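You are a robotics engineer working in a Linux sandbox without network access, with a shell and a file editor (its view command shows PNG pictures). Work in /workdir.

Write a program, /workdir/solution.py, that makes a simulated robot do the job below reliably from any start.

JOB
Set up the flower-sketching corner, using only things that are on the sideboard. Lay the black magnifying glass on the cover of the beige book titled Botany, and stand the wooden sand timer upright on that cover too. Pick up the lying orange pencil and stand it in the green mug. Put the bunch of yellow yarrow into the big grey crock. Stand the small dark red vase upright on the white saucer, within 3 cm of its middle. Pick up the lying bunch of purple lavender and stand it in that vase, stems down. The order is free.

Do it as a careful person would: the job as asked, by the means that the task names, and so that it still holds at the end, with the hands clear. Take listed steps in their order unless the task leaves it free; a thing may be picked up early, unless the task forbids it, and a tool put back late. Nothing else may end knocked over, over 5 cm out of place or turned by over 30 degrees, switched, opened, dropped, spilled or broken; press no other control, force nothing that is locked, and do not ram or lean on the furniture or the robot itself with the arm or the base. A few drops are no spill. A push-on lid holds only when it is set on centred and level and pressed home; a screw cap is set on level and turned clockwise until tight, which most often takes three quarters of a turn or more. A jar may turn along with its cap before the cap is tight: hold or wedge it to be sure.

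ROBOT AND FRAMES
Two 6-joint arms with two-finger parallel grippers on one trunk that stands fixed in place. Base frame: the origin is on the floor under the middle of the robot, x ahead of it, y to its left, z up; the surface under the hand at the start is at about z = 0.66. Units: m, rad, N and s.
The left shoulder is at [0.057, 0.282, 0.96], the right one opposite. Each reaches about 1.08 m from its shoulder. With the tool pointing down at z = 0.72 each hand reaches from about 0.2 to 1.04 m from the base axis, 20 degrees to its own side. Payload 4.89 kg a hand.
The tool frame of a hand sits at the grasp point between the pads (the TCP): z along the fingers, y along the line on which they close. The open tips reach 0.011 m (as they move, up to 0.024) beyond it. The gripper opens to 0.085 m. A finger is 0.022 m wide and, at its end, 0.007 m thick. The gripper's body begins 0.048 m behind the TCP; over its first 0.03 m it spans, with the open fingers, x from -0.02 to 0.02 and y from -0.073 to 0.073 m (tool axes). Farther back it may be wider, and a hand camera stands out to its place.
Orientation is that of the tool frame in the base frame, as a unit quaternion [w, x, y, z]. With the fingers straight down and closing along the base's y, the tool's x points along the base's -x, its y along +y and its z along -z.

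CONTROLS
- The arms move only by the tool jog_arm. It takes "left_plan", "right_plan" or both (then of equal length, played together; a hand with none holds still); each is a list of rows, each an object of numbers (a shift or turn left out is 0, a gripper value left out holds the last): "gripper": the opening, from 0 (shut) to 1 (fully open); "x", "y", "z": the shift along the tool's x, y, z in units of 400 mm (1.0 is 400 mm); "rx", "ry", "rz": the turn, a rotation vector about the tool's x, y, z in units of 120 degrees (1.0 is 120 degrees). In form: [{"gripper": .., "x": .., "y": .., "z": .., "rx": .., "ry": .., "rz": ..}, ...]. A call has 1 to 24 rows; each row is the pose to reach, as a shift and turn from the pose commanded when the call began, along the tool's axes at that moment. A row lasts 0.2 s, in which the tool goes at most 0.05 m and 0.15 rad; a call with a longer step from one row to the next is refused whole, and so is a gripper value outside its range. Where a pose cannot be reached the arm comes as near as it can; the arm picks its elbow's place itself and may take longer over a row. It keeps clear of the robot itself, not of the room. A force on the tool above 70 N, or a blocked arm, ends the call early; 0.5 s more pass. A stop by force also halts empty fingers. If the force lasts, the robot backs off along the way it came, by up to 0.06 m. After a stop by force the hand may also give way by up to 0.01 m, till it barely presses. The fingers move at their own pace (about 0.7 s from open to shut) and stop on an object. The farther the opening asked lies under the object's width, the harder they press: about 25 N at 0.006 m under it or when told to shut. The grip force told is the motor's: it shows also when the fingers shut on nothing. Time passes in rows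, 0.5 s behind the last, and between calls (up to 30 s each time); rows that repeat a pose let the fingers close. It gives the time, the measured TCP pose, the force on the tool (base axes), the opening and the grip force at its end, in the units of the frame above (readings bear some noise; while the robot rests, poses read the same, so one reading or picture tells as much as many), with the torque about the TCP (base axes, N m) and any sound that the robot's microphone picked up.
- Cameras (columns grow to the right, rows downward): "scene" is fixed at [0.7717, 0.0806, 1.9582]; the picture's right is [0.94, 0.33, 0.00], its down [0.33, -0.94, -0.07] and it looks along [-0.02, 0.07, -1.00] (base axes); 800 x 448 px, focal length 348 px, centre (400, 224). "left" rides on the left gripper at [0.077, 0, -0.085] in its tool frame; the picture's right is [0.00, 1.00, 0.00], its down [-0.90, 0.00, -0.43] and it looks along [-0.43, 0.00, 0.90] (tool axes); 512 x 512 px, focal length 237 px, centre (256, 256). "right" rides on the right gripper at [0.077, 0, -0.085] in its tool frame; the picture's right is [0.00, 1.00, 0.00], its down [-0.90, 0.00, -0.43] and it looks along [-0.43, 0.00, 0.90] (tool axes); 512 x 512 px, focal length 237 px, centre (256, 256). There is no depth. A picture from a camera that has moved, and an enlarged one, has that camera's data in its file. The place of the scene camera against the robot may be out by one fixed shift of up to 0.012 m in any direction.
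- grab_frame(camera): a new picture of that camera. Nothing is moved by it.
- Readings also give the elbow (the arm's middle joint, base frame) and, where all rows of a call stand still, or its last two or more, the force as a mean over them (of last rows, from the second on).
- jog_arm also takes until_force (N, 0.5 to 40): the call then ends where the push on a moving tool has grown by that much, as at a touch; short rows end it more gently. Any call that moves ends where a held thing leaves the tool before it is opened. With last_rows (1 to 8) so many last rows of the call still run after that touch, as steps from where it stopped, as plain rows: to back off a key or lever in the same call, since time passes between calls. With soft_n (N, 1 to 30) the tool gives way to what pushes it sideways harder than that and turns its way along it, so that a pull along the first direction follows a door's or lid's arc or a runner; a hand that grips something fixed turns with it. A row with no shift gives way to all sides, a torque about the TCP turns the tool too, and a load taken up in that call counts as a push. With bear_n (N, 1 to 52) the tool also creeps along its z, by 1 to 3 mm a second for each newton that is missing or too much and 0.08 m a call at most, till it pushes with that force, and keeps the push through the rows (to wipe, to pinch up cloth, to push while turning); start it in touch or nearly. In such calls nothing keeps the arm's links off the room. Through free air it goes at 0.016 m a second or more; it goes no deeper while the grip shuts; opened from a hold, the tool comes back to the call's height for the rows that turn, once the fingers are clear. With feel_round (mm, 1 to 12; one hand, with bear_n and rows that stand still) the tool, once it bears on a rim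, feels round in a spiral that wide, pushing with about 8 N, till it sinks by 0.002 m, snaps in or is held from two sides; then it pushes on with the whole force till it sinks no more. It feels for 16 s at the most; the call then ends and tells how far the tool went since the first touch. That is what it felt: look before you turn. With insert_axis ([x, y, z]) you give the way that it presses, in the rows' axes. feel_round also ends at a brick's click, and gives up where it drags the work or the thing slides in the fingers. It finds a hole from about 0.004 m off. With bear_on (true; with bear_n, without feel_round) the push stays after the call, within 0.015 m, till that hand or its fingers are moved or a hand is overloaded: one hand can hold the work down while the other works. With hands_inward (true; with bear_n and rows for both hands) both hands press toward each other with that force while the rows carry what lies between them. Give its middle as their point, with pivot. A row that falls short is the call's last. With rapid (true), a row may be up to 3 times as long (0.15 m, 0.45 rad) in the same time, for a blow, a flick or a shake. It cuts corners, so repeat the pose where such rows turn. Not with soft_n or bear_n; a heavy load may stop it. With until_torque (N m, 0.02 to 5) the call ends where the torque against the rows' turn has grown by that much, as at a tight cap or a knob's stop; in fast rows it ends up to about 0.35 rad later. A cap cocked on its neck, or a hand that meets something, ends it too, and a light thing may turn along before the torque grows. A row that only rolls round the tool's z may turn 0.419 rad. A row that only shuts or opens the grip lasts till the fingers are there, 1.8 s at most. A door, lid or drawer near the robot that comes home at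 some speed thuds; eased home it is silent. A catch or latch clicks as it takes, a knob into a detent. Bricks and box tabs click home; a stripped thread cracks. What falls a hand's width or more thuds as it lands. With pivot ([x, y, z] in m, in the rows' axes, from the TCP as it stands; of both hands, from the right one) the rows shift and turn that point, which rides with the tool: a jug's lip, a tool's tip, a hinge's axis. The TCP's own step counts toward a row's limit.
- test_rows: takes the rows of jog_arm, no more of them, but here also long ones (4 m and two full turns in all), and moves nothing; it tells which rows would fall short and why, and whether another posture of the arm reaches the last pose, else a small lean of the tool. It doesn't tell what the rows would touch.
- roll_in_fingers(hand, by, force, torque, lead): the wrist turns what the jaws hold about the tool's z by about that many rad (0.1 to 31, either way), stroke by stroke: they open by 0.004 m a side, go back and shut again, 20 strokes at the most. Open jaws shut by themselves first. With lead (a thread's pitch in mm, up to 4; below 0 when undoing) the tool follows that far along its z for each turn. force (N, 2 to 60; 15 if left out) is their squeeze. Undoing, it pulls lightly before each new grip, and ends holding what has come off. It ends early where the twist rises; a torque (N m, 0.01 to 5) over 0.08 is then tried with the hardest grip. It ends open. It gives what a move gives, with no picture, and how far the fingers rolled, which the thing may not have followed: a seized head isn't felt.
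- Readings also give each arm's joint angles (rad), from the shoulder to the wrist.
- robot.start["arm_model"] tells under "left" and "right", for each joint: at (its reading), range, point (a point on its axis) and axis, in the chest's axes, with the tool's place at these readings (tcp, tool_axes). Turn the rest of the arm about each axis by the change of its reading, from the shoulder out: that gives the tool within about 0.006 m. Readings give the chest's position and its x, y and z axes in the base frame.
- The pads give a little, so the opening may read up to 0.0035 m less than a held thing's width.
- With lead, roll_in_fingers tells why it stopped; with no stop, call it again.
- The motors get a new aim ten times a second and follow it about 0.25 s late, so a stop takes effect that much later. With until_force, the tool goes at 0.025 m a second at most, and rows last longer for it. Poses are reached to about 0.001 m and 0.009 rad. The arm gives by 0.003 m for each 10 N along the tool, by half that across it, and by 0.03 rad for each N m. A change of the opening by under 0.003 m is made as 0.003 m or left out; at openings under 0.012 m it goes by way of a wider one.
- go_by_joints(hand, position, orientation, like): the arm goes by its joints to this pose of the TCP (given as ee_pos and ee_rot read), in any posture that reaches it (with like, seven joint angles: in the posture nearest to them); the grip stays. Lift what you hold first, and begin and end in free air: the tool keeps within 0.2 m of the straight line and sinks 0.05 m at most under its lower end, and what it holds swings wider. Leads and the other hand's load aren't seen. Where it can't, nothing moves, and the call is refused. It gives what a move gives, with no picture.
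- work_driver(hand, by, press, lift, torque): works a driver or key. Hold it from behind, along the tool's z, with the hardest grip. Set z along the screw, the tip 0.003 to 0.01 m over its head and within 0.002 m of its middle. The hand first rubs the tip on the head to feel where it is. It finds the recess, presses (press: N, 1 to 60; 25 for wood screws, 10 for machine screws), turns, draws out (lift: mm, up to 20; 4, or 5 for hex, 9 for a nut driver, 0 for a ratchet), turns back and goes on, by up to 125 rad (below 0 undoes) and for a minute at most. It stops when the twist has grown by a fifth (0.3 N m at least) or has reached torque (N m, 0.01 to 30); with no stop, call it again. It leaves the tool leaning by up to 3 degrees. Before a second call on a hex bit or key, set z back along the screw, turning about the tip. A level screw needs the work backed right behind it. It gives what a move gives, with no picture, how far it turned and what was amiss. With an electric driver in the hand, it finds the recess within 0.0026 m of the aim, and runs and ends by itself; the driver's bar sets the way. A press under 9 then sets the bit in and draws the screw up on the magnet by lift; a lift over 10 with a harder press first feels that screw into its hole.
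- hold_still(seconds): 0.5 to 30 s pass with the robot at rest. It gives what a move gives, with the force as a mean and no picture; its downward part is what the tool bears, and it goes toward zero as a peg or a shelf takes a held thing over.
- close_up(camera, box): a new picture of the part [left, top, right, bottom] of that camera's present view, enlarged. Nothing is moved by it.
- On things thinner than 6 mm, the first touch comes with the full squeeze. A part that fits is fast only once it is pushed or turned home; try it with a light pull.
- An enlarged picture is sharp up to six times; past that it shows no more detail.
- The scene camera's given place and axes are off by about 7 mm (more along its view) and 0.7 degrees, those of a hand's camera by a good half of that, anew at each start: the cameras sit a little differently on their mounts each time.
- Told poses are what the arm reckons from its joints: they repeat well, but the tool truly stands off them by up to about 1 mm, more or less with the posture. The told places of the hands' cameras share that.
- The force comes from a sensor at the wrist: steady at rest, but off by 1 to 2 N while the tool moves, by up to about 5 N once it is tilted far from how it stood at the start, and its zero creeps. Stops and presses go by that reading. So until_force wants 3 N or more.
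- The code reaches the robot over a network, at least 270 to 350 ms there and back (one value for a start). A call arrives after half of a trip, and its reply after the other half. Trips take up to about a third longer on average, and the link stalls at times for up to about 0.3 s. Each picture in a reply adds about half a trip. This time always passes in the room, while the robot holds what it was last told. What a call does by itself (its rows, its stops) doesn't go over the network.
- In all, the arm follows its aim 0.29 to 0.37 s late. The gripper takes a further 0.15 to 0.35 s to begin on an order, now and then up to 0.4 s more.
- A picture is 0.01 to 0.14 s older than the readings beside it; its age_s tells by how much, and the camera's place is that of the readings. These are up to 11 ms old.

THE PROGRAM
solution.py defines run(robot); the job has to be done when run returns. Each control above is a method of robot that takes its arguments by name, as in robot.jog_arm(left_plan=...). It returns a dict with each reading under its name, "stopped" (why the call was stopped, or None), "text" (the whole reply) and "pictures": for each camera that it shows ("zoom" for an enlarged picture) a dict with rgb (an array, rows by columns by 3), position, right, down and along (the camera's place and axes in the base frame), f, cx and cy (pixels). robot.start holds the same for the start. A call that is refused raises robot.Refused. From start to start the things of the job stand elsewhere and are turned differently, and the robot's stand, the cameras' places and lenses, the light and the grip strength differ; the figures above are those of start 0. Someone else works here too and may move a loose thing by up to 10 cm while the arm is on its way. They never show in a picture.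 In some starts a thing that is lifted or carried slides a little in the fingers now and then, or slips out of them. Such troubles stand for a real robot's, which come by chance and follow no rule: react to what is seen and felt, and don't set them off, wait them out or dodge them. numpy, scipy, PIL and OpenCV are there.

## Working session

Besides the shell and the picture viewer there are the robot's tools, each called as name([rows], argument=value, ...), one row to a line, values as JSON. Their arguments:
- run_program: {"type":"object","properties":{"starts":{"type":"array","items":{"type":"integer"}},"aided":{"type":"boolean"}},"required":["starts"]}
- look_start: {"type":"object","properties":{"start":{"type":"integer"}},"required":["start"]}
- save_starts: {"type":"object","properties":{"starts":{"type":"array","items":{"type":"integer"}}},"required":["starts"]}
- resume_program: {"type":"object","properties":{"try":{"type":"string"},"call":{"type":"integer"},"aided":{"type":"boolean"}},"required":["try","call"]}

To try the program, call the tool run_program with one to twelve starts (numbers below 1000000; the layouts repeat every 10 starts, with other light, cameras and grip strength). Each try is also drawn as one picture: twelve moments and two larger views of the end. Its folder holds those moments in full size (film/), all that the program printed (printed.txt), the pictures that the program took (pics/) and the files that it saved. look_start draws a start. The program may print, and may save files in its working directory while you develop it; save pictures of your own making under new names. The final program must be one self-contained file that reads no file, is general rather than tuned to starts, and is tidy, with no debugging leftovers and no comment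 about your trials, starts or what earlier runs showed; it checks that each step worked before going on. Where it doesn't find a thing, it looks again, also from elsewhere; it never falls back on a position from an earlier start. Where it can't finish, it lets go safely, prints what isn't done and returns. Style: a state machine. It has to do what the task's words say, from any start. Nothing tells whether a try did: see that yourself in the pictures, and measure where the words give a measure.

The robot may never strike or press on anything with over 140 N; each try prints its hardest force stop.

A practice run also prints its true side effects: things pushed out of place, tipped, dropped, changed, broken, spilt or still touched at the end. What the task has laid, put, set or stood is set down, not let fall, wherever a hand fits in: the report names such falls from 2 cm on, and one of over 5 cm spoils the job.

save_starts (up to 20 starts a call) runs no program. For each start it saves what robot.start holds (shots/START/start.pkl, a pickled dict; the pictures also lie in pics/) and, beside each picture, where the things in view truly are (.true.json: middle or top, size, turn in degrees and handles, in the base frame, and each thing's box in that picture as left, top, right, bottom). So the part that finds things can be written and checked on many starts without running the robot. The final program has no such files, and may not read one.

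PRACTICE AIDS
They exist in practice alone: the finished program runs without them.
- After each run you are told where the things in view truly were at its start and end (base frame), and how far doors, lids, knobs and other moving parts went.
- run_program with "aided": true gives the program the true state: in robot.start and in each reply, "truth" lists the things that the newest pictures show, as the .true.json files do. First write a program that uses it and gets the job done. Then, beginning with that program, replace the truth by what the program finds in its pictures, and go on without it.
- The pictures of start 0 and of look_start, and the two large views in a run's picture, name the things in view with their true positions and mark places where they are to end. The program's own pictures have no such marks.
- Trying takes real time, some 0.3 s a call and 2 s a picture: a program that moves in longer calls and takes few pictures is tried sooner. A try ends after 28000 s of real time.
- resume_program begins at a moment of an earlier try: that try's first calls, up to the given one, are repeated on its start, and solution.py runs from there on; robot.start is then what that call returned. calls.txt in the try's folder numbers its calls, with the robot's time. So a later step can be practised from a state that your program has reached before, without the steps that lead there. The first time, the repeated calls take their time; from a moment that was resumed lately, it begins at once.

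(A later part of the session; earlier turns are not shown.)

```bash
cd /workdir; wc -l src/*.py dev/*.py; cat src/00_head.py src/30_view.py
```

```text
    93 src/00_head.py
   132 src/10_kin.py
   190 src/20_plan.py
   223 src/30_view.py
    61 src/35_things.py
   115 src/50_rig.py
   224 src/60_grasp.py
   296 src/70_job.py
    18 dev/aided.py
    17 dev/b1.py
    16 dev/b2.py
    38 dev/base0.py
    12 dev/beam.py
    13 dev/c1.py
  1334 dev/core.py
    24 dev/dv.py
    52 dev/exp.py
    49 dev/exp2.py
    85 dev/explore_lib.py
    22 dev/kin.py
    47 dev/log.py
     9 dev/lst.py
    48 dev/mock.py
    19 dev/mont.py
    28 dev/ortho.py
    15 dev/p1.py
    19 dev/t1.py
    14 dev/t2.py
    28 dev/t3.py
     9 dev/t4.py
    19 dev/truth.py
  3269 total
"""Sets up the flower-sketching corner on the sideboard."""
from dataclasses import dataclass, field, replace
from enum import Enum

import cv2
import numpy as np
from scipy import ndimage
from scipy.optimize import least_squares
from scipy.spatial.transform import Rotation

UP = np.array([0.0, 0.0, 1.0])
ARMS = ("left", "right")


class Setback(Exception):
    """A step did not work as planned; the state machine decides what follows."""


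def other(arm):
    return ARMS[1 - ARMS.index(arm)]


# ---------------------------------------------------------------- geometry

def unit(v):
    v = np.asarray(v, float)
    return v / np.linalg.norm(v, axis=-1, keepdims=True)


def heading(angle):
    return np.array([np.cos(angle), np.sin(angle), 0.0])


def azimuth(v):
    return float(np.arctan2(v[1], v[0]))


def at_height(point, z):
    return np.array([point[0], point[1], z])


def gap(a, b):
    """Horizontal distance of two points."""
    return float(np.hypot(a[0] - b[0], a[1] - b[1]))


def turn(rotvec):
    return Rotation.from_rotvec(rotvec).as_matrix()


def turn_between(a, b):
    """The shortest rotation that takes direction a to direction b."""
    axis = np.cross(a, b)
    sine = np.linalg.norm(axis)
    return np.eye(3) if sine < 1e-9 else turn(axis / sine * np.arctan2(sine, np.dot(a, b)))


def axes(z, x_hint):
    """A rotation with this z axis whose x axis is as near to the hint as can be."""
    z = unit(z)
    x = unit(x_hint - z * np.dot(x_hint, z))
    return np.column_stack([x, np.cross(z, x), z])


@dataclass(frozen=True)
class Pose:
    p: np.ndarray
    R: np.ndarray

    def __matmul__(self, other):
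        return Pose(self.p + self.R @ other.p, self.R @ other.R)

    def inverse(self):
        return Pose(-self.R.T @ self.p, self.R.T)

    def apply(self, points):
        return np.asarray(points) @ self.R.T + self.p

    def shifted(self, by):
        return Pose(self.p + by, self.R)

    def backed(self, by):
        return self.shifted(-by * self.R[:, 2])

    def line_to(self, other, step=0.01, angle=0.05):
        """Evenly spaced poses on the straight way to the other pose, without this one."""
        spin = Rotation.from_matrix(self.R.T @ other.R).as_rotvec()
        count = int(max(np.linalg.norm(other.p - self.p) / step, np.linalg.norm(spin) / angle)) + 1
        parts = np.arange(1, count + 1) / count
        turns = turn(parts[:, None] * spin)
        return [Pose(self.p + k * (other.p - self.p), self.R @ r) for k, r in zip(parts, turns)]


# ---------------------------------------------------------------- pictures

CAMERA_MOUNT = Pose(np.array([0.077, 0.0, -0.085]), axes([-0.4305, 0.0, 0.9026], np.array([0.0, 1.0, 0.0])))


@dataclass
class View:
    """A picture, the pose of its camera (x right, y down, z ahead) and how far each pixel's view is free."""
    camera: str
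    rgb: np.ndarray
    pose: Pose
    f: float
    centre: np.ndarray
    free: np.ndarray = None

    @classmethod
    def of(cls, camera, picture):
        R = axes(picture["along"], np.asarray(picture["right"], float))
        return cls(camera, np.asarray(picture["rgb"], np.uint8), Pose(np.asarray(picture["position"], float), R),
                   float(picture["f"]), np.array([picture["cx"], picture["cy"]]) - 0.5)

    @property
    def size(self):
        return np.array(self.rgb.shape[1::-1])

    def pixels(self, points):
        local = (np.asarray(points) - self.pose.p) @ self.pose.R
        return self.centre + self.f * local[..., :2] / np.maximum(local[..., 2:], 1e-4)

    def rays(self, pixels):
        flat = (np.asarray(pixels, float) - self.centre) / self.f
        return np.concatenate([flat, np.ones_like(flat[..., :1])], axis=-1) @ self.pose.R.T

    def on_plane(self, pixels, z):
        rays = self.rays(pixels)
        return self.pose.p + rays * (z - self.pose.p[2]) / np.minimum(rays[..., 2:], -1e-6)

    def grain(self, point):
        """The size of a pixel at that point."""
        return float((point - self.pose.p) @ self.pose.R[:, 2]) / self.f

    def corrected(self, error):
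        return replace(self, pose=self.pose @ Pose(error[:3], turn(error[3:])))

    def hide(self, centres, radii):
        """Notes that these balls block the view."""
        rays = unit(self.rays(np.dstack(np.meshgrid(*(np.arange(1.5, n, 4) for n in self.size))))).astype(np.float32)
        offset = (centres - self.pose.p).astype(np.float32)
        limit = np.sum(offset ** 2, axis=1) - radii.astype(np.float32) ** 2
        along = rays @ offset[limit > 0].T
        free = np.where(along > np.sqrt(limit[limit > 0]), along, 100).min(axis=2, initial=100)
        free = cv2.resize(free, tuple(map(int, self.size)), interpolation=cv2.INTER_NEAREST)
        self.free = free if self.free is None else np.minimum(self.free, free)

    def sample(self, points, image=None):
        """The picture's values at an array (rows, columns, 3) of points, and which of the points are in sight."""
        where = np.clip(self.pixels(points), -10, 5000).astype(np.float32)
        image = self.rgb.astype(np.float32) if image is None else image
        values = cv2.remap(image, where, None, cv2.INTER_LINEAR, borderMode=cv2.BORDER_REPLICATE)
        offset = points - self.pose.p
        return values, cv2.remap(self.free, where, None, cv2.INTER_NEAREST) ** 2 > np.einsum("...k,...k", offset, offset)

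    def flat(self, grid, z):
        """The picture as seen from straight above, true to scale at height z."""
        image = self.rgb.astype(np.float32)
        coarser = grid.step / max(self.grain(at_height(grid.middle, z)), 1e-4)
        if coarser > 1.4:
            image = cv2.GaussianBlur(image, (0, 0), 0.4 * min(coarser, 6))
        return self.sample(grid.points(z), image)


@dataclass
class Grid:
    """A level raster; its columns run along the direction `across`."""
    middle: np.ndarray
    half: tuple
    step: float
    across: np.ndarray = field(default_factory=lambda: heading(0.0))

    @property
    def shape(self):
        return tuple(2 * int(h / self.step) + 1 for h in self.half[::-1])

    def place(self, column, row, z):
        column, row = (np.asarray(k, float)[..., None] - n // 2 for k, n in zip((column, row), self.shape[::-1]))
        return at_height(self.middle, z) + self.step * (column * self.across + row * np.cross(UP, self.across))

    def points(self, z):
        return self.place(*np.meshgrid(np.arange(self.shape[1]), np.arange(self.shape[0])), z)


def blur(image, sigma):
    return cv2.GaussianBlur(image.astype(np.float32), (0, 0), sigma)


def channels(rgb):
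    return rgb[..., 0], rgb[..., 1], rgb[..., 2]


def ramp(values, low, high):
    """Rises from 0 at low to 1 at high."""
    return np.clip((values - low) / (high - low), 0, 1).astype(np.float32)


def saturation(rgb):
    return (rgb.max(axis=-1) - rgb.min(axis=-1)) / (rgb.max(axis=-1) + 4)


def yellowness(rgb):
    """0 for red, 1 for yellow, more for green; shade and white glare leave it unchanged."""
    r, g, b = channels(rgb)
    return np.clip((g - b) / np.maximum(r - b, 12), -1, 2)


def is_wood(rgb):
    r, g, _ = channels(rgb)
    return (saturation(rgb) > 0.52) & (r > 1.3 * g) & (r > 45) & (yellowness(rgb) > 0.1)


# ---------------------------------------------------------------- the sideboard and the cameras' mounts

SURFACE_HEIGHT = 0.66


def find_board(views, z):
    """Fits a rectangle to the wooden top; its far long side is the one at the wall."""
    grid = Grid(np.array([0.45, 0.1, z]), (0.9, 1.3), 0.004)
    flats = [view.flat(grid, z) for view in views]
    wood = np.sum([is_wood(rgb) & seen for rgb, seen in flats], axis=0)
    rest = np.sum([~is_wood(rgb) & seen for rgb, seen in flats], axis=0)
    labels, count = ndimage.label(ndimage.binary_opening((wood > 0) & (wood >= 0.5 * rest), iterations=3))
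    if count == 0:
        raise Setback("the sideboard is not in view")
    top = labels == 1 + np.argmax(np.bincount(labels.ravel())[1:])
    points = grid.points(z)
    bare = ndimage.binary_dilation((wood == 0) & (rest > 0), iterations=3)
    edge = points[top & ~ndimage.binary_erosion(top) & bare]
    angles = np.radians(np.arange(-89, 90, 0.25))
    counts = [np.bincount(np.maximum((edge @ heading(a) - 0.35) / 0.008, 0).astype(int), minlength=2)[1:] for a in angles]
    best = int(np.argmax([np.convolve(c, [1, 2, 1]).max() for c in counts]))
    inward = heading(angles[best])
    far = np.percentile(points[top] @ inward, 99) + 0.005
    for width in (0.025, 0.012, 0.007):
        line = edge[np.abs(edge @ inward - far) < width]
        if len(line) < 40:
            raise Setback("the sideboard's back edge is not in view")
        normal = np.linalg.svd(line - line.mean(axis=0), full_matrices=False)[2][1]
        inward = unit(at_height(normal * np.sign(normal @ inward), 0))
        far = float(np.median(line @ inward))
    u, v = points[top] @ np.cross(UP, inward), points[top] @ inward - far
    rows = np.bincount((np.maximum(-v, 0) / 0.008).astype(int))
    depth = 0.008 * (1 + np.flatnonzero(rows > 0.45 * np.median(rows[:40]))[-1])
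    ends = np.percentile(u, [0.1, 99.9]) + [-0.005, 0.005]
    return Board(at_height(inward * (far + 0.002), z), inward, depth, tuple(ends), z)


def board_grid(board, step, border=0.0):
    half = ((board.ends[1] - board.ends[0]) / 2 + border, board.depth / 2 + border)
    return Grid(board.point(np.mean(board.ends), -board.depth / 2), half, step, -board.along)


def wood_grain(view, grid, z):
    """The fine pattern of the top, and where there is nothing but that."""
    rgb, seen = view.flat(grid, z)
    tone = np.log(rgb[..., 1] + 20)
    sharp = np.linalg.norm(grid.points(z) - view.pose.p, axis=2) < 0.85
    plain = is_wood(blur(rgb, 1)) & (np.abs(blur(tone, 1) - blur(tone, 8)) < 0.25)
    return blur(tone, 1) - blur(tone, 5), ndimage.binary_erosion(seen & sharp & plain, iterations=4)


def grain_matches(first, second, grid, z, reach):
    """Pairs of points at which two views show the same patch of grain, with the weight matrix of each pair."""
    (a, a_good), (b, b_good), half = first, second, 18
    usable = cv2.erode((a_good & b_good).astype(np.uint8), np.ones((2 * half + 1,) * 2), borderValue=0)
    found = []
    for row in range(half + reach, a.shape[0] - half - reach, 14):
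        for column in range(half + reach, a.shape[1] - half - reach, 24):
            if not usable[row, column]:
                continue
            patch = a[row - half:row + half + 1, column - half:column + half + 1]
            area = b[row - half - reach:row + half + reach + 1, column - half - reach:column + half + reach + 1]
            score = cv2.matchTemplate(area, patch, cv2.TM_CCOEFF_NORMED)
            j, i = np.unravel_index(np.argmax(score[1:-1, 1:-1]), (2 * reach - 1,) * 2)
            peak = score[j:j + 3, i:i + 3]
            slope = np.array([peak[1, 2] - peak[1, 0], peak[2, 1] - peak[0, 1]]) / 2
            twist = (peak[0, 0] + peak[2, 2] - peak[0, 2] - peak[2, 0]) / 4
            bend = -np.array([[peak[1] @ [1, -2, 1], twist], [twist, peak[:, 1] @ [1, -2, 1]]])
            strength, direction = (part[..., -1] for part in np.linalg.eigh(bend))
            shift = direction * (slope @ direction) / max(strength, 1e-6)
            if peak[1, 1] > 0.7 and np.linalg.norm(shift) < 0.8:
                to = np.array([column + i + 1 - reach, row + j + 1 - reach]) + shift
                normal = grid.place(*direction, 0) - grid.place(0, 0, 0)
                found.append((grid.place(column, row, z), grid.place(*to, z), unit(normal)))
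    return np.reshape(found, (-1, 3, 3))


def calibrate(views, board):
    """Finds how each camera truly sits, and the top's height, such that the wood's grain agrees in all views."""
    cameras = sorted({view.camera for view in views})
    spread = np.concatenate([[0.015] * 3 + [0.015] * 3 if c == "scene" else [0.004] * 3 + [0.007] * 3 for c in cameras] + [[0.002]])
    state, grid = np.zeros(len(spread)), board_grid(board, 0.0015)

    def placed(x):
        return [view.corrected(x[6 * cameras.index(view.camera):][:6]) for view in views]

    def misfit(x):
        now, z = placed(x), board.z + x[-1]
        parts = [np.sum((now[i].on_plane(a, z) - now[j].on_plane(b, z)) * normal, axis=1) / 0.0007
                 for i, j, a, b, normal in pairs]
        return np.concatenate([part / (1 + part ** 2) ** 0.375 for part in parts] + [x / spread])

    for reach in (14, 6, 3):
        now, z, pairs = placed(state), board.z + state[-1], []
        grains = [wood_grain(view, grid, z) for view in now]
        for i in range(len(views)):
            for j in range(i):
                found = grain_matches(grains[i], grains[j], grid, z, reach)
                if len(found):
                    pairs.append((i, j, now[i].pixels(found[:, 0]), now[j].pixels(found[:, 1]), found[:, 2]))
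        state = least_squares(misfit, state, x_scale=spread, max_nfev=25).x
    return {camera: state[6 * k:6 * k + 6] for k, camera in enumerate(cameras)}, board.z + state[-1]
```

```bash
cd /workdir; cat src/10_kin.py src/20_plan.py src/35_things.py
```

```text
# ---------------------------------------------------------------- the arms

SIDE = {"left": 1.0, "right": -1.0}
UPPER_ARM, FOREARM, WRIST_OFFSET, WRIST_LINK, TOOL_LENGTH = 0.425, 0.392, 0.134, 0.1, 0.242
JOINT_LOW = np.array([-2.92, -1.60, 0.25, -1.11, -2.92, -3.02])
JOINT_HIGH = np.array([2.92, 1.90, 2.80, 4.72, 2.92, 3.02])
WRIST_BEND = 0.22           # the least distance of the fifth joint from its singular angles
FULL_OPENING = 0.085


def shoulder(arm):
    return np.array([0.06, 0.42 * SIDE[arm], 0.96])


def arm_chain(arm, q):
    """Joint places and tool poses for rows of six joint angles."""
    q, side = np.atleast_2d(q), SIDE[arm]
    swing = -side * q[:, 0]
    ahead = np.column_stack([np.cos(swing), np.sin(swing), np.zeros(len(q))])
    inward = -side * np.cross(UP, ahead)
    cos, sin = (lambda a: np.cos(a)[:, None]), (lambda a: np.sin(a)[:, None])
    elbow = shoulder(arm) + UPPER_ARM * (ahead * sin(q[:, 1]) + UP * cos(q[:, 1]))
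    bend = q[:, 1] + q[:, 2]
    forearm_end = elbow + FOREARM * (ahead * sin(bend) + UP * cos(bend))
    link = ahead * cos(bend - q[:, 3]) - UP * sin(bend - q[:, 3])
    wrist = forearm_end + WRIST_OFFSET * inward + WRIST_LINK * link
    z = inward * cos(q[:, 4]) + side * np.cross(link, inward) * sin(q[:, 4])
    x = -link * cos(q[:, 5]) + side * np.cross(z, link) * sin(q[:, 5])
    return dict(inward=inward, elbow=elbow, forearm_end=forearm_end, link=link, wrist=wrist,
                p=wrist + TOOL_LENGTH * z, R=np.stack([x, np.cross(z, x), z], axis=2))


def tool_poses(arm, q):
    chain = arm_chain(arm, q)
    return [Pose(p, R) for p, R in zip(chain["p"], chain["R"])]


def joints_for(arm, poses, flip):
    """Joint angles for the poses in one of the two wrist postures; NaN rows are out of reach."""
    side = SIDE[arm]
    R = np.array([pose.R for pose in poses])
    x, z = R[:, :, 0], R[:, :, 2]
    reach = np.array([pose.p for pose in poses]) - TOOL_LENGTH * z - shoulder(arm)
    dot = lambda a, b: np.sum(a * b, axis=1)
    with np.errstate(invalid="ignore", divide="ignore"):
        out = np.sqrt(reach[:, 0] ** 2 + reach[:, 1] ** 2 - WRIST_OFFSET ** 2)
        swing = np.arctan2(reach[:, 1], reach[:, 0]) + np.arctan2(side * WRIST_OFFSET, out)
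        ahead = np.column_stack([np.cos(swing), np.sin(swing), np.zeros(len(R))])
        inward = -side * np.cross(UP, ahead)
        q4 = flip * np.arccos(np.clip(dot(z, inward), -1, 1))
        link = side * np.cross(inward, z) / np.sin(q4)[:, None]
        far, high = out - WRIST_LINK * dot(link, ahead), reach[:, 2] - WRIST_LINK * link[:, 2]
        q2 = np.arccos((far ** 2 + high ** 2 - UPPER_ARM ** 2 - FOREARM ** 2) / (2 * UPPER_ARM * FOREARM))
        q1 = np.arctan2(far, high) - np.arctan2(FOREARM * np.sin(q2), UPPER_ARM + FOREARM * np.cos(q2))
        q3 = (q1 + q2 + np.arctan2(link[:, 2], dot(link, ahead)) + 1.3) % (2 * np.pi) - 1.3
        q5 = np.arctan2(side * dot(x, np.cross(z, link)), -dot(x, link))
        q = np.column_stack([(-side * swing + np.pi) % (2 * np.pi) - np.pi, q1, q2, q3, q4, q5])
        good = np.all((q >= JOINT_LOW) & (q <= JOINT_HIGH), axis=1) & (np.abs(q4) > WRIST_BEND)
    q[~good] = np.nan
    return q


def joint_line(a, b, step=0.04):
    """Joint angles on the straight way from a to b, with both ends."""
    span = np.abs(b - a) @ np.array([1.0, 1.0, 0.8, 0.45, 0.4, 0.25])
    return np.linspace(a, b, int(max(span / step, np.abs(b - a).max() / 0.1)) + 2)


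def finger_reach(opening):
    """How far the finger tips reach beyond the TCP."""
    return 0.024 - 0.013 * (opening / FULL_OPENING) ** 2


def finger_balls(opening):
    """Balls (x, y, z, radius) in the tool frame that cover the two pads."""
    tip, y = finger_reach(opening), opening / 2 + 0.004
    return np.array([(x, s * y, tip - back, 0.005) for s in (-1, 1) for x in (-0.0065, 0.0065)
                     for back in (0.005, 0.014, 0.024)])


def hand_balls(opening):
    """Balls in the tool frame that cover the gripper behind its pads, and the camera."""
    tip, y, part = finger_reach(opening), opening / 2, opening / FULL_OPENING
    balls = [(0, 0, z, 0.041) for z in (-0.105, -0.125, -0.15)]
    balls += [(0, -0.018, -0.078, 0.031), (0, 0.018, -0.078, 0.031)]
    balls += [(0.05, 0, -0.105, 0.018), (0.085, 0, -0.1, 0.031)]
    for s in (-1, 1):
        balls += [(0, s * (y + 0.008), tip - 0.033, 0.014), (0, s * (y + 0.012), tip - 0.046, 0.018),
                  (0, s * (0.034 + 0.022 * part), -0.043 - 0.008 * part, 0.019),
                  (0, s * (0.046 + 0.009 * part), -0.066 - 0.006 * part, 0.02), (0, s * 0.04, -0.085, 0.02)]
    return np.array(balls)


def link_balls(arm, chain):
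    """Centres and radii of balls that cover the links: first the upper arm and forearm, then the wrist."""
    inward, elbow, end, wrist = chain["inward"], chain["elbow"], chain["forearm_end"], chain["wrist"]
    base, link, z = shoulder(arm) + 0 * elbow, chain["link"], chain["R"][:, :, 2]
    rods = [(base - 0.1 * UP, base + 0.02 * UP, 0.068, 3), (base + 0.06 * inward, base + 0.15 * inward, 0.066, 2),
            (base + 0.138 * inward, elbow + 0.138 * inward, 0.055, 8), (elbow, elbow + 0.15 * inward, 0.066, 4),
            (elbow, end, 0.046, 9), (end - 0.025 * inward, end + 0.13 * inward, 0.047, 4),
            (wrist - 0.125 * link, wrist, 0.047, 4), (wrist - 0.025 * z, wrist + 0.06 * z, 0.047, 3)]
    centres = [a + k * (b - a) for a, b, _, n in rods for k in np.linspace(0, 1, n)]
    return np.stack(centres, axis=1), np.concatenate([[r] * n for _, _, r, n in rods])


def arm_balls(arm, q, opening=FULL_OPENING):
    """Centres and radii of balls that cover a whole arm in one posture."""
    chain = arm_chain(arm, q)
    centres, radii = link_balls(arm, chain)
    hand = np.vstack([finger_balls(opening) + [0, 0, 0, 0.004], hand_balls(opening)])
    return np.vstack([centres[0], hand[:, :3] @ chain["R"][0].T + chain["p"][0]]), np.concatenate([radii, hand[:, 3]])


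def blocked(eyes, targets, centres, radii):
    """For each line of sight, whether one of the balls lies on it."""
    eyes, targets = np.broadcast_arrays(np.atleast_2d(eyes), np.atleast_2d(targets))
    line, offset = (targets - eyes)[:, None], centres - eyes[:, None]
    part = np.clip((offset * line).sum(axis=2) / (line ** 2).sum(axis=2), 0, 1)
    return (np.linalg.norm(offset - part[..., None] * line, axis=2) < radii).any(axis=1)


BASE_BALLS, INNER_BALLS, MID_BALLS, LINK_BALLS = 5, 17, 26, 37      # where base, upper arm, forearm and wrist end


def beam_distance(points):
    """Distance from the robot's cross beam, its column and its mast."""
    out = np.abs(points - [0.005, 0.0, 0.765]) - [0.148, 0.558, 0.035]
    beam = np.linalg.norm(np.maximum(out, 0), axis=-1) + np.minimum(out.max(axis=-1), 0)
    column = np.maximum(np.hypot(points[..., 0], points[..., 1]) - 0.12, points[..., 2] - 0.76)
    return np.minimum(np.minimum(beam, column), np.hypot(points[..., 0] + 0.1, points[..., 1]) - 0.035)


# ---------------------------------------------------------------- free space

@dataclass
class Board:
    """The sideboard's top: a point on its back edge, the way to the wall, and its extent."""
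    origin: np.ndarray
    inward: np.ndarray
    depth: float
    ends: tuple
    z: float

    @property
    def along(self):
        return np.cross(UP, self.inward)

    def local(self, points):
        offset = np.asarray(points)[..., :2] - self.origin[:2]
        return offset @ self.along[:2], offset @ self.inward[:2]

    def point(self, u, v, height=0.0):
        return at_height(self.origin + u * self.along + v * self.inward, self.z + height)

    def covers(self, points, border=0.0):
        u, v = self.local(points)
        return (u > self.ends[0] + border) & (u < self.ends[1] - border) & (v > border - self.depth) & (v < -border)


WALL_GAP = 0.024            # between the sideboard's back edge and the wall


class Space:
    """Tells how much room one arm, with what it holds, has in given postures.

    Obstacles are upright tubes (x, y, inner radius, outer radius, top); solid ones have a negative inner radius.
    """

    def __init__(self, board, tubes, arm, other_q, opening, load=None):
        self.board, self.arm = board, arm
        self.tubes = np.reshape(tubes, (-1, 5))
        fingers, hand = finger_balls(opening), hand_balls(opening)
        load = np.zeros((0, 4)) if load is None else load
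        self.tool = np.vstack([hand, fingers, load])
        self.body = len(hand)
        self.other, self.other_radii = arm_balls(other(arm), other_q, 0.07)
        self.other_radii[:LINK_BALLS] += 0.015

    def _room(self, centres, radii):
        """Each ball's distance from the wall and the things on the sideboard."""
        room = WALL_GAP - self.board.local(centres)[1] - radii
        if len(self.tubes):
            x, y, inner, outer, top = self.tubes.T
            low = centres[..., 2] - radii < top.max() + 0.06
            near = centres[low]
            out = np.hypot(near[:, :1] - x, near[:, 1:2] - y)
            aside, above = np.maximum(out - outer, inner - out), near[:, 2:] - top
            distance = np.hypot(np.maximum(aside, 0), np.maximum(above, 0)) + np.minimum(np.maximum(aside, above), 0)
            room[low] = np.minimum(room[low], distance.min(axis=1) - np.broadcast_to(radii, low.shape)[low])
        return room

    @staticmethod
    def _apart(a, a_radii, b, b_radii):
        square = (a ** 2).sum(-1)[..., None] + (b ** 2).sum(-1)[..., None, :] - 2 * a @ np.swapaxes(b, -1, -2)
        return (np.sqrt(np.maximum(square, 0)) - a_radii[:, None] - b_radii).min(axis=(-1, -2))

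    def hand_room(self, p, R, touching=False):
        """Room of the hand alone. When touching, the pads and the load may meet the top."""
        centres, radii = np.einsum("nij,mj->nmi", R, self.tool[:, :3]) + p[:, None], self.tool[:, 3]
        height = centres[..., 2] - radii - self.board.z
        height = height[:, :self.body] + 0.006 if touching else height
        room = np.minimum(self._room(centres, radii), beam_distance(centres) - radii - 0.01)
        return np.minimum(room.min(axis=1), height.min(axis=1)), centres

    def room(self, q, touching=False):
        """The least distance from anything, for each row of joint angles."""
        q = np.atleast_2d(q)
        valid = ~np.isnan(q).any(axis=1)
        result = np.full(len(q), -1.0)
        if not valid.any():
            return result
        chain = arm_chain(self.arm, q[valid])
        room, tool = self.hand_room(chain["p"], chain["R"], touching)
        links, radii = link_balls(self.arm, chain)
        moving, sizes = links[:, BASE_BALLS:], radii[BASE_BALLS:]
        outer = np.concatenate([links[:, MID_BALLS + 4:], tool], axis=1)
        outer_radii = np.concatenate([radii[MID_BALLS + 4:], self.tool[:, 3]])
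        result[valid] = np.min([
            room, self._room(moving, sizes).min(axis=1) - 0.008,
            (moving[..., 2] - sizes).min(axis=1) - self.board.z - 0.01,
            (beam_distance(moving) - sizes).min(axis=1) - 0.01,
            self._apart(outer, outer_radii, links[:, :INNER_BALLS], radii[:INNER_BALLS]) - 0.005,
            self._apart(tool, self.tool[:, 3], links[:, INNER_BALLS:MID_BALLS], radii[INNER_BALLS:MID_BALLS]),
            self._apart(moving, sizes, self.other, self.other_radii) - 0.012,
            self._apart(tool, self.tool[:, 3], self.other, self.other_radii) - 0.008], axis=0)
        return result

    def track(self, poses, flip, touching=False):
        """Joint angles along the poses and the least room on the way; no room where a joint would jump."""
        q = joints_for(self.arm, poses, flip)
        if np.isnan(q).any() or (len(q) > 1 and np.abs(np.diff(q, axis=0)).max() > 0.35):
            return q, -1.0
        return q, float(self.room(q, touching).min())

    def route(self, start, goal, rng, upright=None, margin=0.02):
        """Corners of a free way in joint space, or None. Upright is a tool direction that has to keep pointing up."""
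        ends = np.array([start, goal])
        end_room = self.room(ends) - 0.002
        end_points = arm_chain(self.arm, ends)["p"]

        def free(a, b):
            q = joint_line(a, b, 0.025)
            chain = arm_chain(self.arm, q)
            away = np.linalg.norm(chain["p"][:, None] - end_points, axis=2)
            needed = np.minimum(margin, (end_room + 0.2 * np.maximum(away - 0.02, 0)).min(axis=1))
            if upright is not None and (chain["R"] @ upright)[:, 2].min() < 0.96:
                return False
            if a[4] * b[4] < 0 and not flip_allowed(chain["p"]):
                return False
            if not self._over_board(chain["p"]).all():
                return False
            return all((self.room(q[k::4]) >= needed[k::4]).all() for k in range(min(4, len(q))))

        if free(start, goal):
            return [start, goal]
        trees = [[(start, None)], [(goal, None)]]
        for attempt in range(260):
            via = self._sample(ends, attempt, rng, upright)
            if via is None or self.room(via)[0] < margin:
                continue
            joined = [self._connect(tree, via, free) for tree in trees]
            if all(joined):
                return shortened(branch(trees[0])[::-1] + branch(trees[1])[1:], free)
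        return None

    def _over_board(self, points):
        """Keeps the hand away from the parts of the room that were not looked at."""
        u, v = self.board.local(points)
        near = (u > self.board.ends[0] - 0.05) & (u < self.board.ends[1] - 0.1) & (v > -self.board.depth - 0.15)
        return (near | (points[:, 2] > 1.05) | (np.hypot(points[:, 0], points[:, 1]) < 0.62)) & (points[:, 0] > 0.1)

    def _sample(self, ends, attempt, rng, upright):
        """A posture to try as a corner: first straight above the ends, then ever farther afield."""
        if attempt < 6:
            q = ends[attempt % 2]
            pose = tool_poses(self.arm, q)[0]
            pose = pose.shifted((0.07 * UP - 0.03 * self.board.inward) * (1 + attempt // 2))
        elif upright is not None or attempt % 3 == 0:
            q = ends[rng.integers(2)]
            a, b = arm_chain(self.arm, ends)["p"]
            place = a + rng.random() * (b - a) + rng.normal(0, 0.07, 3) + rng.uniform(0, 0.2) * UP
            pose = Pose(place, turn(UP * rng.normal(0, 0.8)) @ tool_poses(self.arm, q)[0].R)
        else:
            q = ends[0] + rng.random(6) * (ends[1] - ends[0]) + rng.normal(0, 0.2 + attempt / 500, 6)
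            q = np.clip(q - [0, rng.uniform(0, 0.4), 0, 0, 0, 0], JOINT_LOW, JOINT_HIGH)
            same_posture = ends[0, 4] * ends[1, 4] > 0
            return None if abs(q[4]) < 0.4 or (same_posture and q[4] * ends[0, 4] < 0) else q
        q = joints_for(self.arm, [pose], np.sign(q[4]))[0]
        return None if np.isnan(q).any() else q

    @staticmethod
    def _connect(tree, via, free):
        for node in sorted(tree, key=lambda node: np.abs(node[0] - via).sum())[:3]:
            if free(node[0], via):
                tree.append((via, node))
                return True
        return False


def flip_allowed(points):
    """A change of the wrist's posture has to keep the tool near the straight line and not let it sink."""
    straight = np.linspace(points[0], points[-1], len(points))
    return (np.linalg.norm(points - straight, axis=1).max() < 0.18
            and points[:, 2].min() > min(points[0, 2], points[-1, 2]) - 0.04)


def branch(tree):
    corners, node = [], tree[-1]
    while node:
        corners.append(node[0])
        node = node[1]
    return corners


def shortened(corners, free):
    kept, index = [corners[0]], 0
    while index < len(corners) - 1:
        index = next(k for k in range(len(corners) - 1, index, -1) if k == index + 1 or free(corners[index], corners[k]))
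        kept.append(corners[index])
    return kept


# ---------------------------------------------------------------- the things
# A standing thing's frame lies under its middle. A lying thing's frame lies on the top under its lower end (the
# magnifier's under its lens), with x along it. The book's frame lies in the middle of its cover, with y along it.

X_AXIS, Y_AXIS = heading(0.0), heading(np.pi / 2)
BOOK_SIZE, BOOK_TOP = np.array([0.171, 0.22]), 0.04
CROCK_HEIGHT, CROCK_RIM, CROCK_MOUTH, CROCK_FLOOR = 0.238, 0.091, 0.077, 0.013
MUG_HEIGHT, MUG_RIM, MUG_FLOOR = 0.095, 0.039, 0.007
VASE_HEIGHT, VASE_LIP, VASE_BELLY, VASE_FLOOR = 0.111, 0.0178, 0.034, 0.005
TIMER_HEIGHT, TIMER_RADIUS = 0.081, 0.017
SAUCER_HEIGHT, SAUCER_RADIUS, SAUCER_FLOOR = 0.018, 0.06, 0.007
LENS_RADIUS, LENS_TO_END = 0.023, 0.081
LENGTH = {"pencil": 0.178, "lavender": 0.207, "yarrow": 0.21}
AXIS_HEIGHT = {"pencil": 0.0035, "lavender": 0.008, "yarrow": 0.012}

BODY = {name: np.array(balls, float) for name, balls in {
    "magnifier": [(*(0.018 * heading(a)[:2]), 0.004, 0.007) for a in np.arange(0, 6.2, 0.7)]
                 + [(x, 0, 0.004, 0.005) for x in np.arange(0.03, 0.08, 0.012)],
    "timer": [(0, 0, z, 0.02) for z in (0.018, 0.04, 0.063)],
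    "vase": [(0, 0, 0.035, 0.035), (0, 0, 0.06, 0.026), (0, 0, 0.094, 0.02)],
    "pencil": [(x, 0, 0.0035, 0.0045) for x in np.linspace(0.004, 0.174, 12)],
    "lavender": [(x, 0, 0.008, 0.007) for x in (0.006, 0.02, 0.034, 0.048)]
                + [(x, 0, 0.012, 0.013) for x in (0.07, 0.09, 0.11, 0.13)]
                + [(x, y, 0.013, 0.014) for x in (0.155, 0.175, 0.195) for y in (-0.012, 0.012)],
    "yarrow": [(x, 0, 0.01, 0.008) for x in (0.007, 0.022, 0.037, 0.052)]
              + [(x, y * x, 0.016, 0.012) for x in (0.08, 0.11, 0.14, 0.165) for y in (-0.14, 0.14)]
              + [(0.193, y, 0.019, 0.018) for y in np.linspace(-0.041, 0.041, 5)],
}.items()}

HOLDER = {"magnifier": "book", "timer": "book", "yarrow": "crock", "vase": "saucer", "lavender": "vase", "pencil": "mug"}
WORDS = {"magnifier": "the magnifying glass lies on the book", "timer": "the sand timer stands on the book",
         "yarrow": "the yarrow is in the crock", "vase": "the vase stands on the saucer",
         "lavender": "the lavender stands in the vase", "pencil": "the pencil stands in the mug"}


def tubes_of(name, pose):
    """Upright tubes (x, y, inner radius, outer radius, top) that cover a thing."""
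    x, y, z = pose.p
    if name in BODY:
        return [(*c[:2], -1, r, c[2] + r) for c, r in zip(pose.apply(BODY[name][:, :3]), BODY[name][:, 3])]
    if name == "book":
        spots = pose.apply([(a, b, 0) for a in (-0.05, 0.05) for b in (-0.075, 0, 0.075)])
        return [(*spot[:2], -1, 0.06, z) for spot in spots]
    return {"crock": [(x, y, CROCK_MOUTH, 0.098, z + CROCK_HEIGHT)],
            "saucer": [(x, y, -1, SAUCER_RADIUS, z + SAUCER_HEIGHT)],
            "mug": [(x, y, MUG_RIM - 0.006, MUG_RIM + 0.002, z + MUG_HEIGHT)]
                   + [(*pose.apply([out, 0, 0])[:2], -1, 0.016, z + 0.085) for out in (0.052, 0.064)]}[name]


@dataclass
class Scene:
    """What is known of the sideboard: where the things are, and tubes that cover whatever else lies on it."""
    board: Board
    things: dict = field(default_factory=dict)
    clutter: list = field(default_factory=list)

    def tubes(self, without=()):
        return self.clutter + [tube for name, pose in self.things.items() if name not in without
                               for tube in tubes_of(name, pose)]
```

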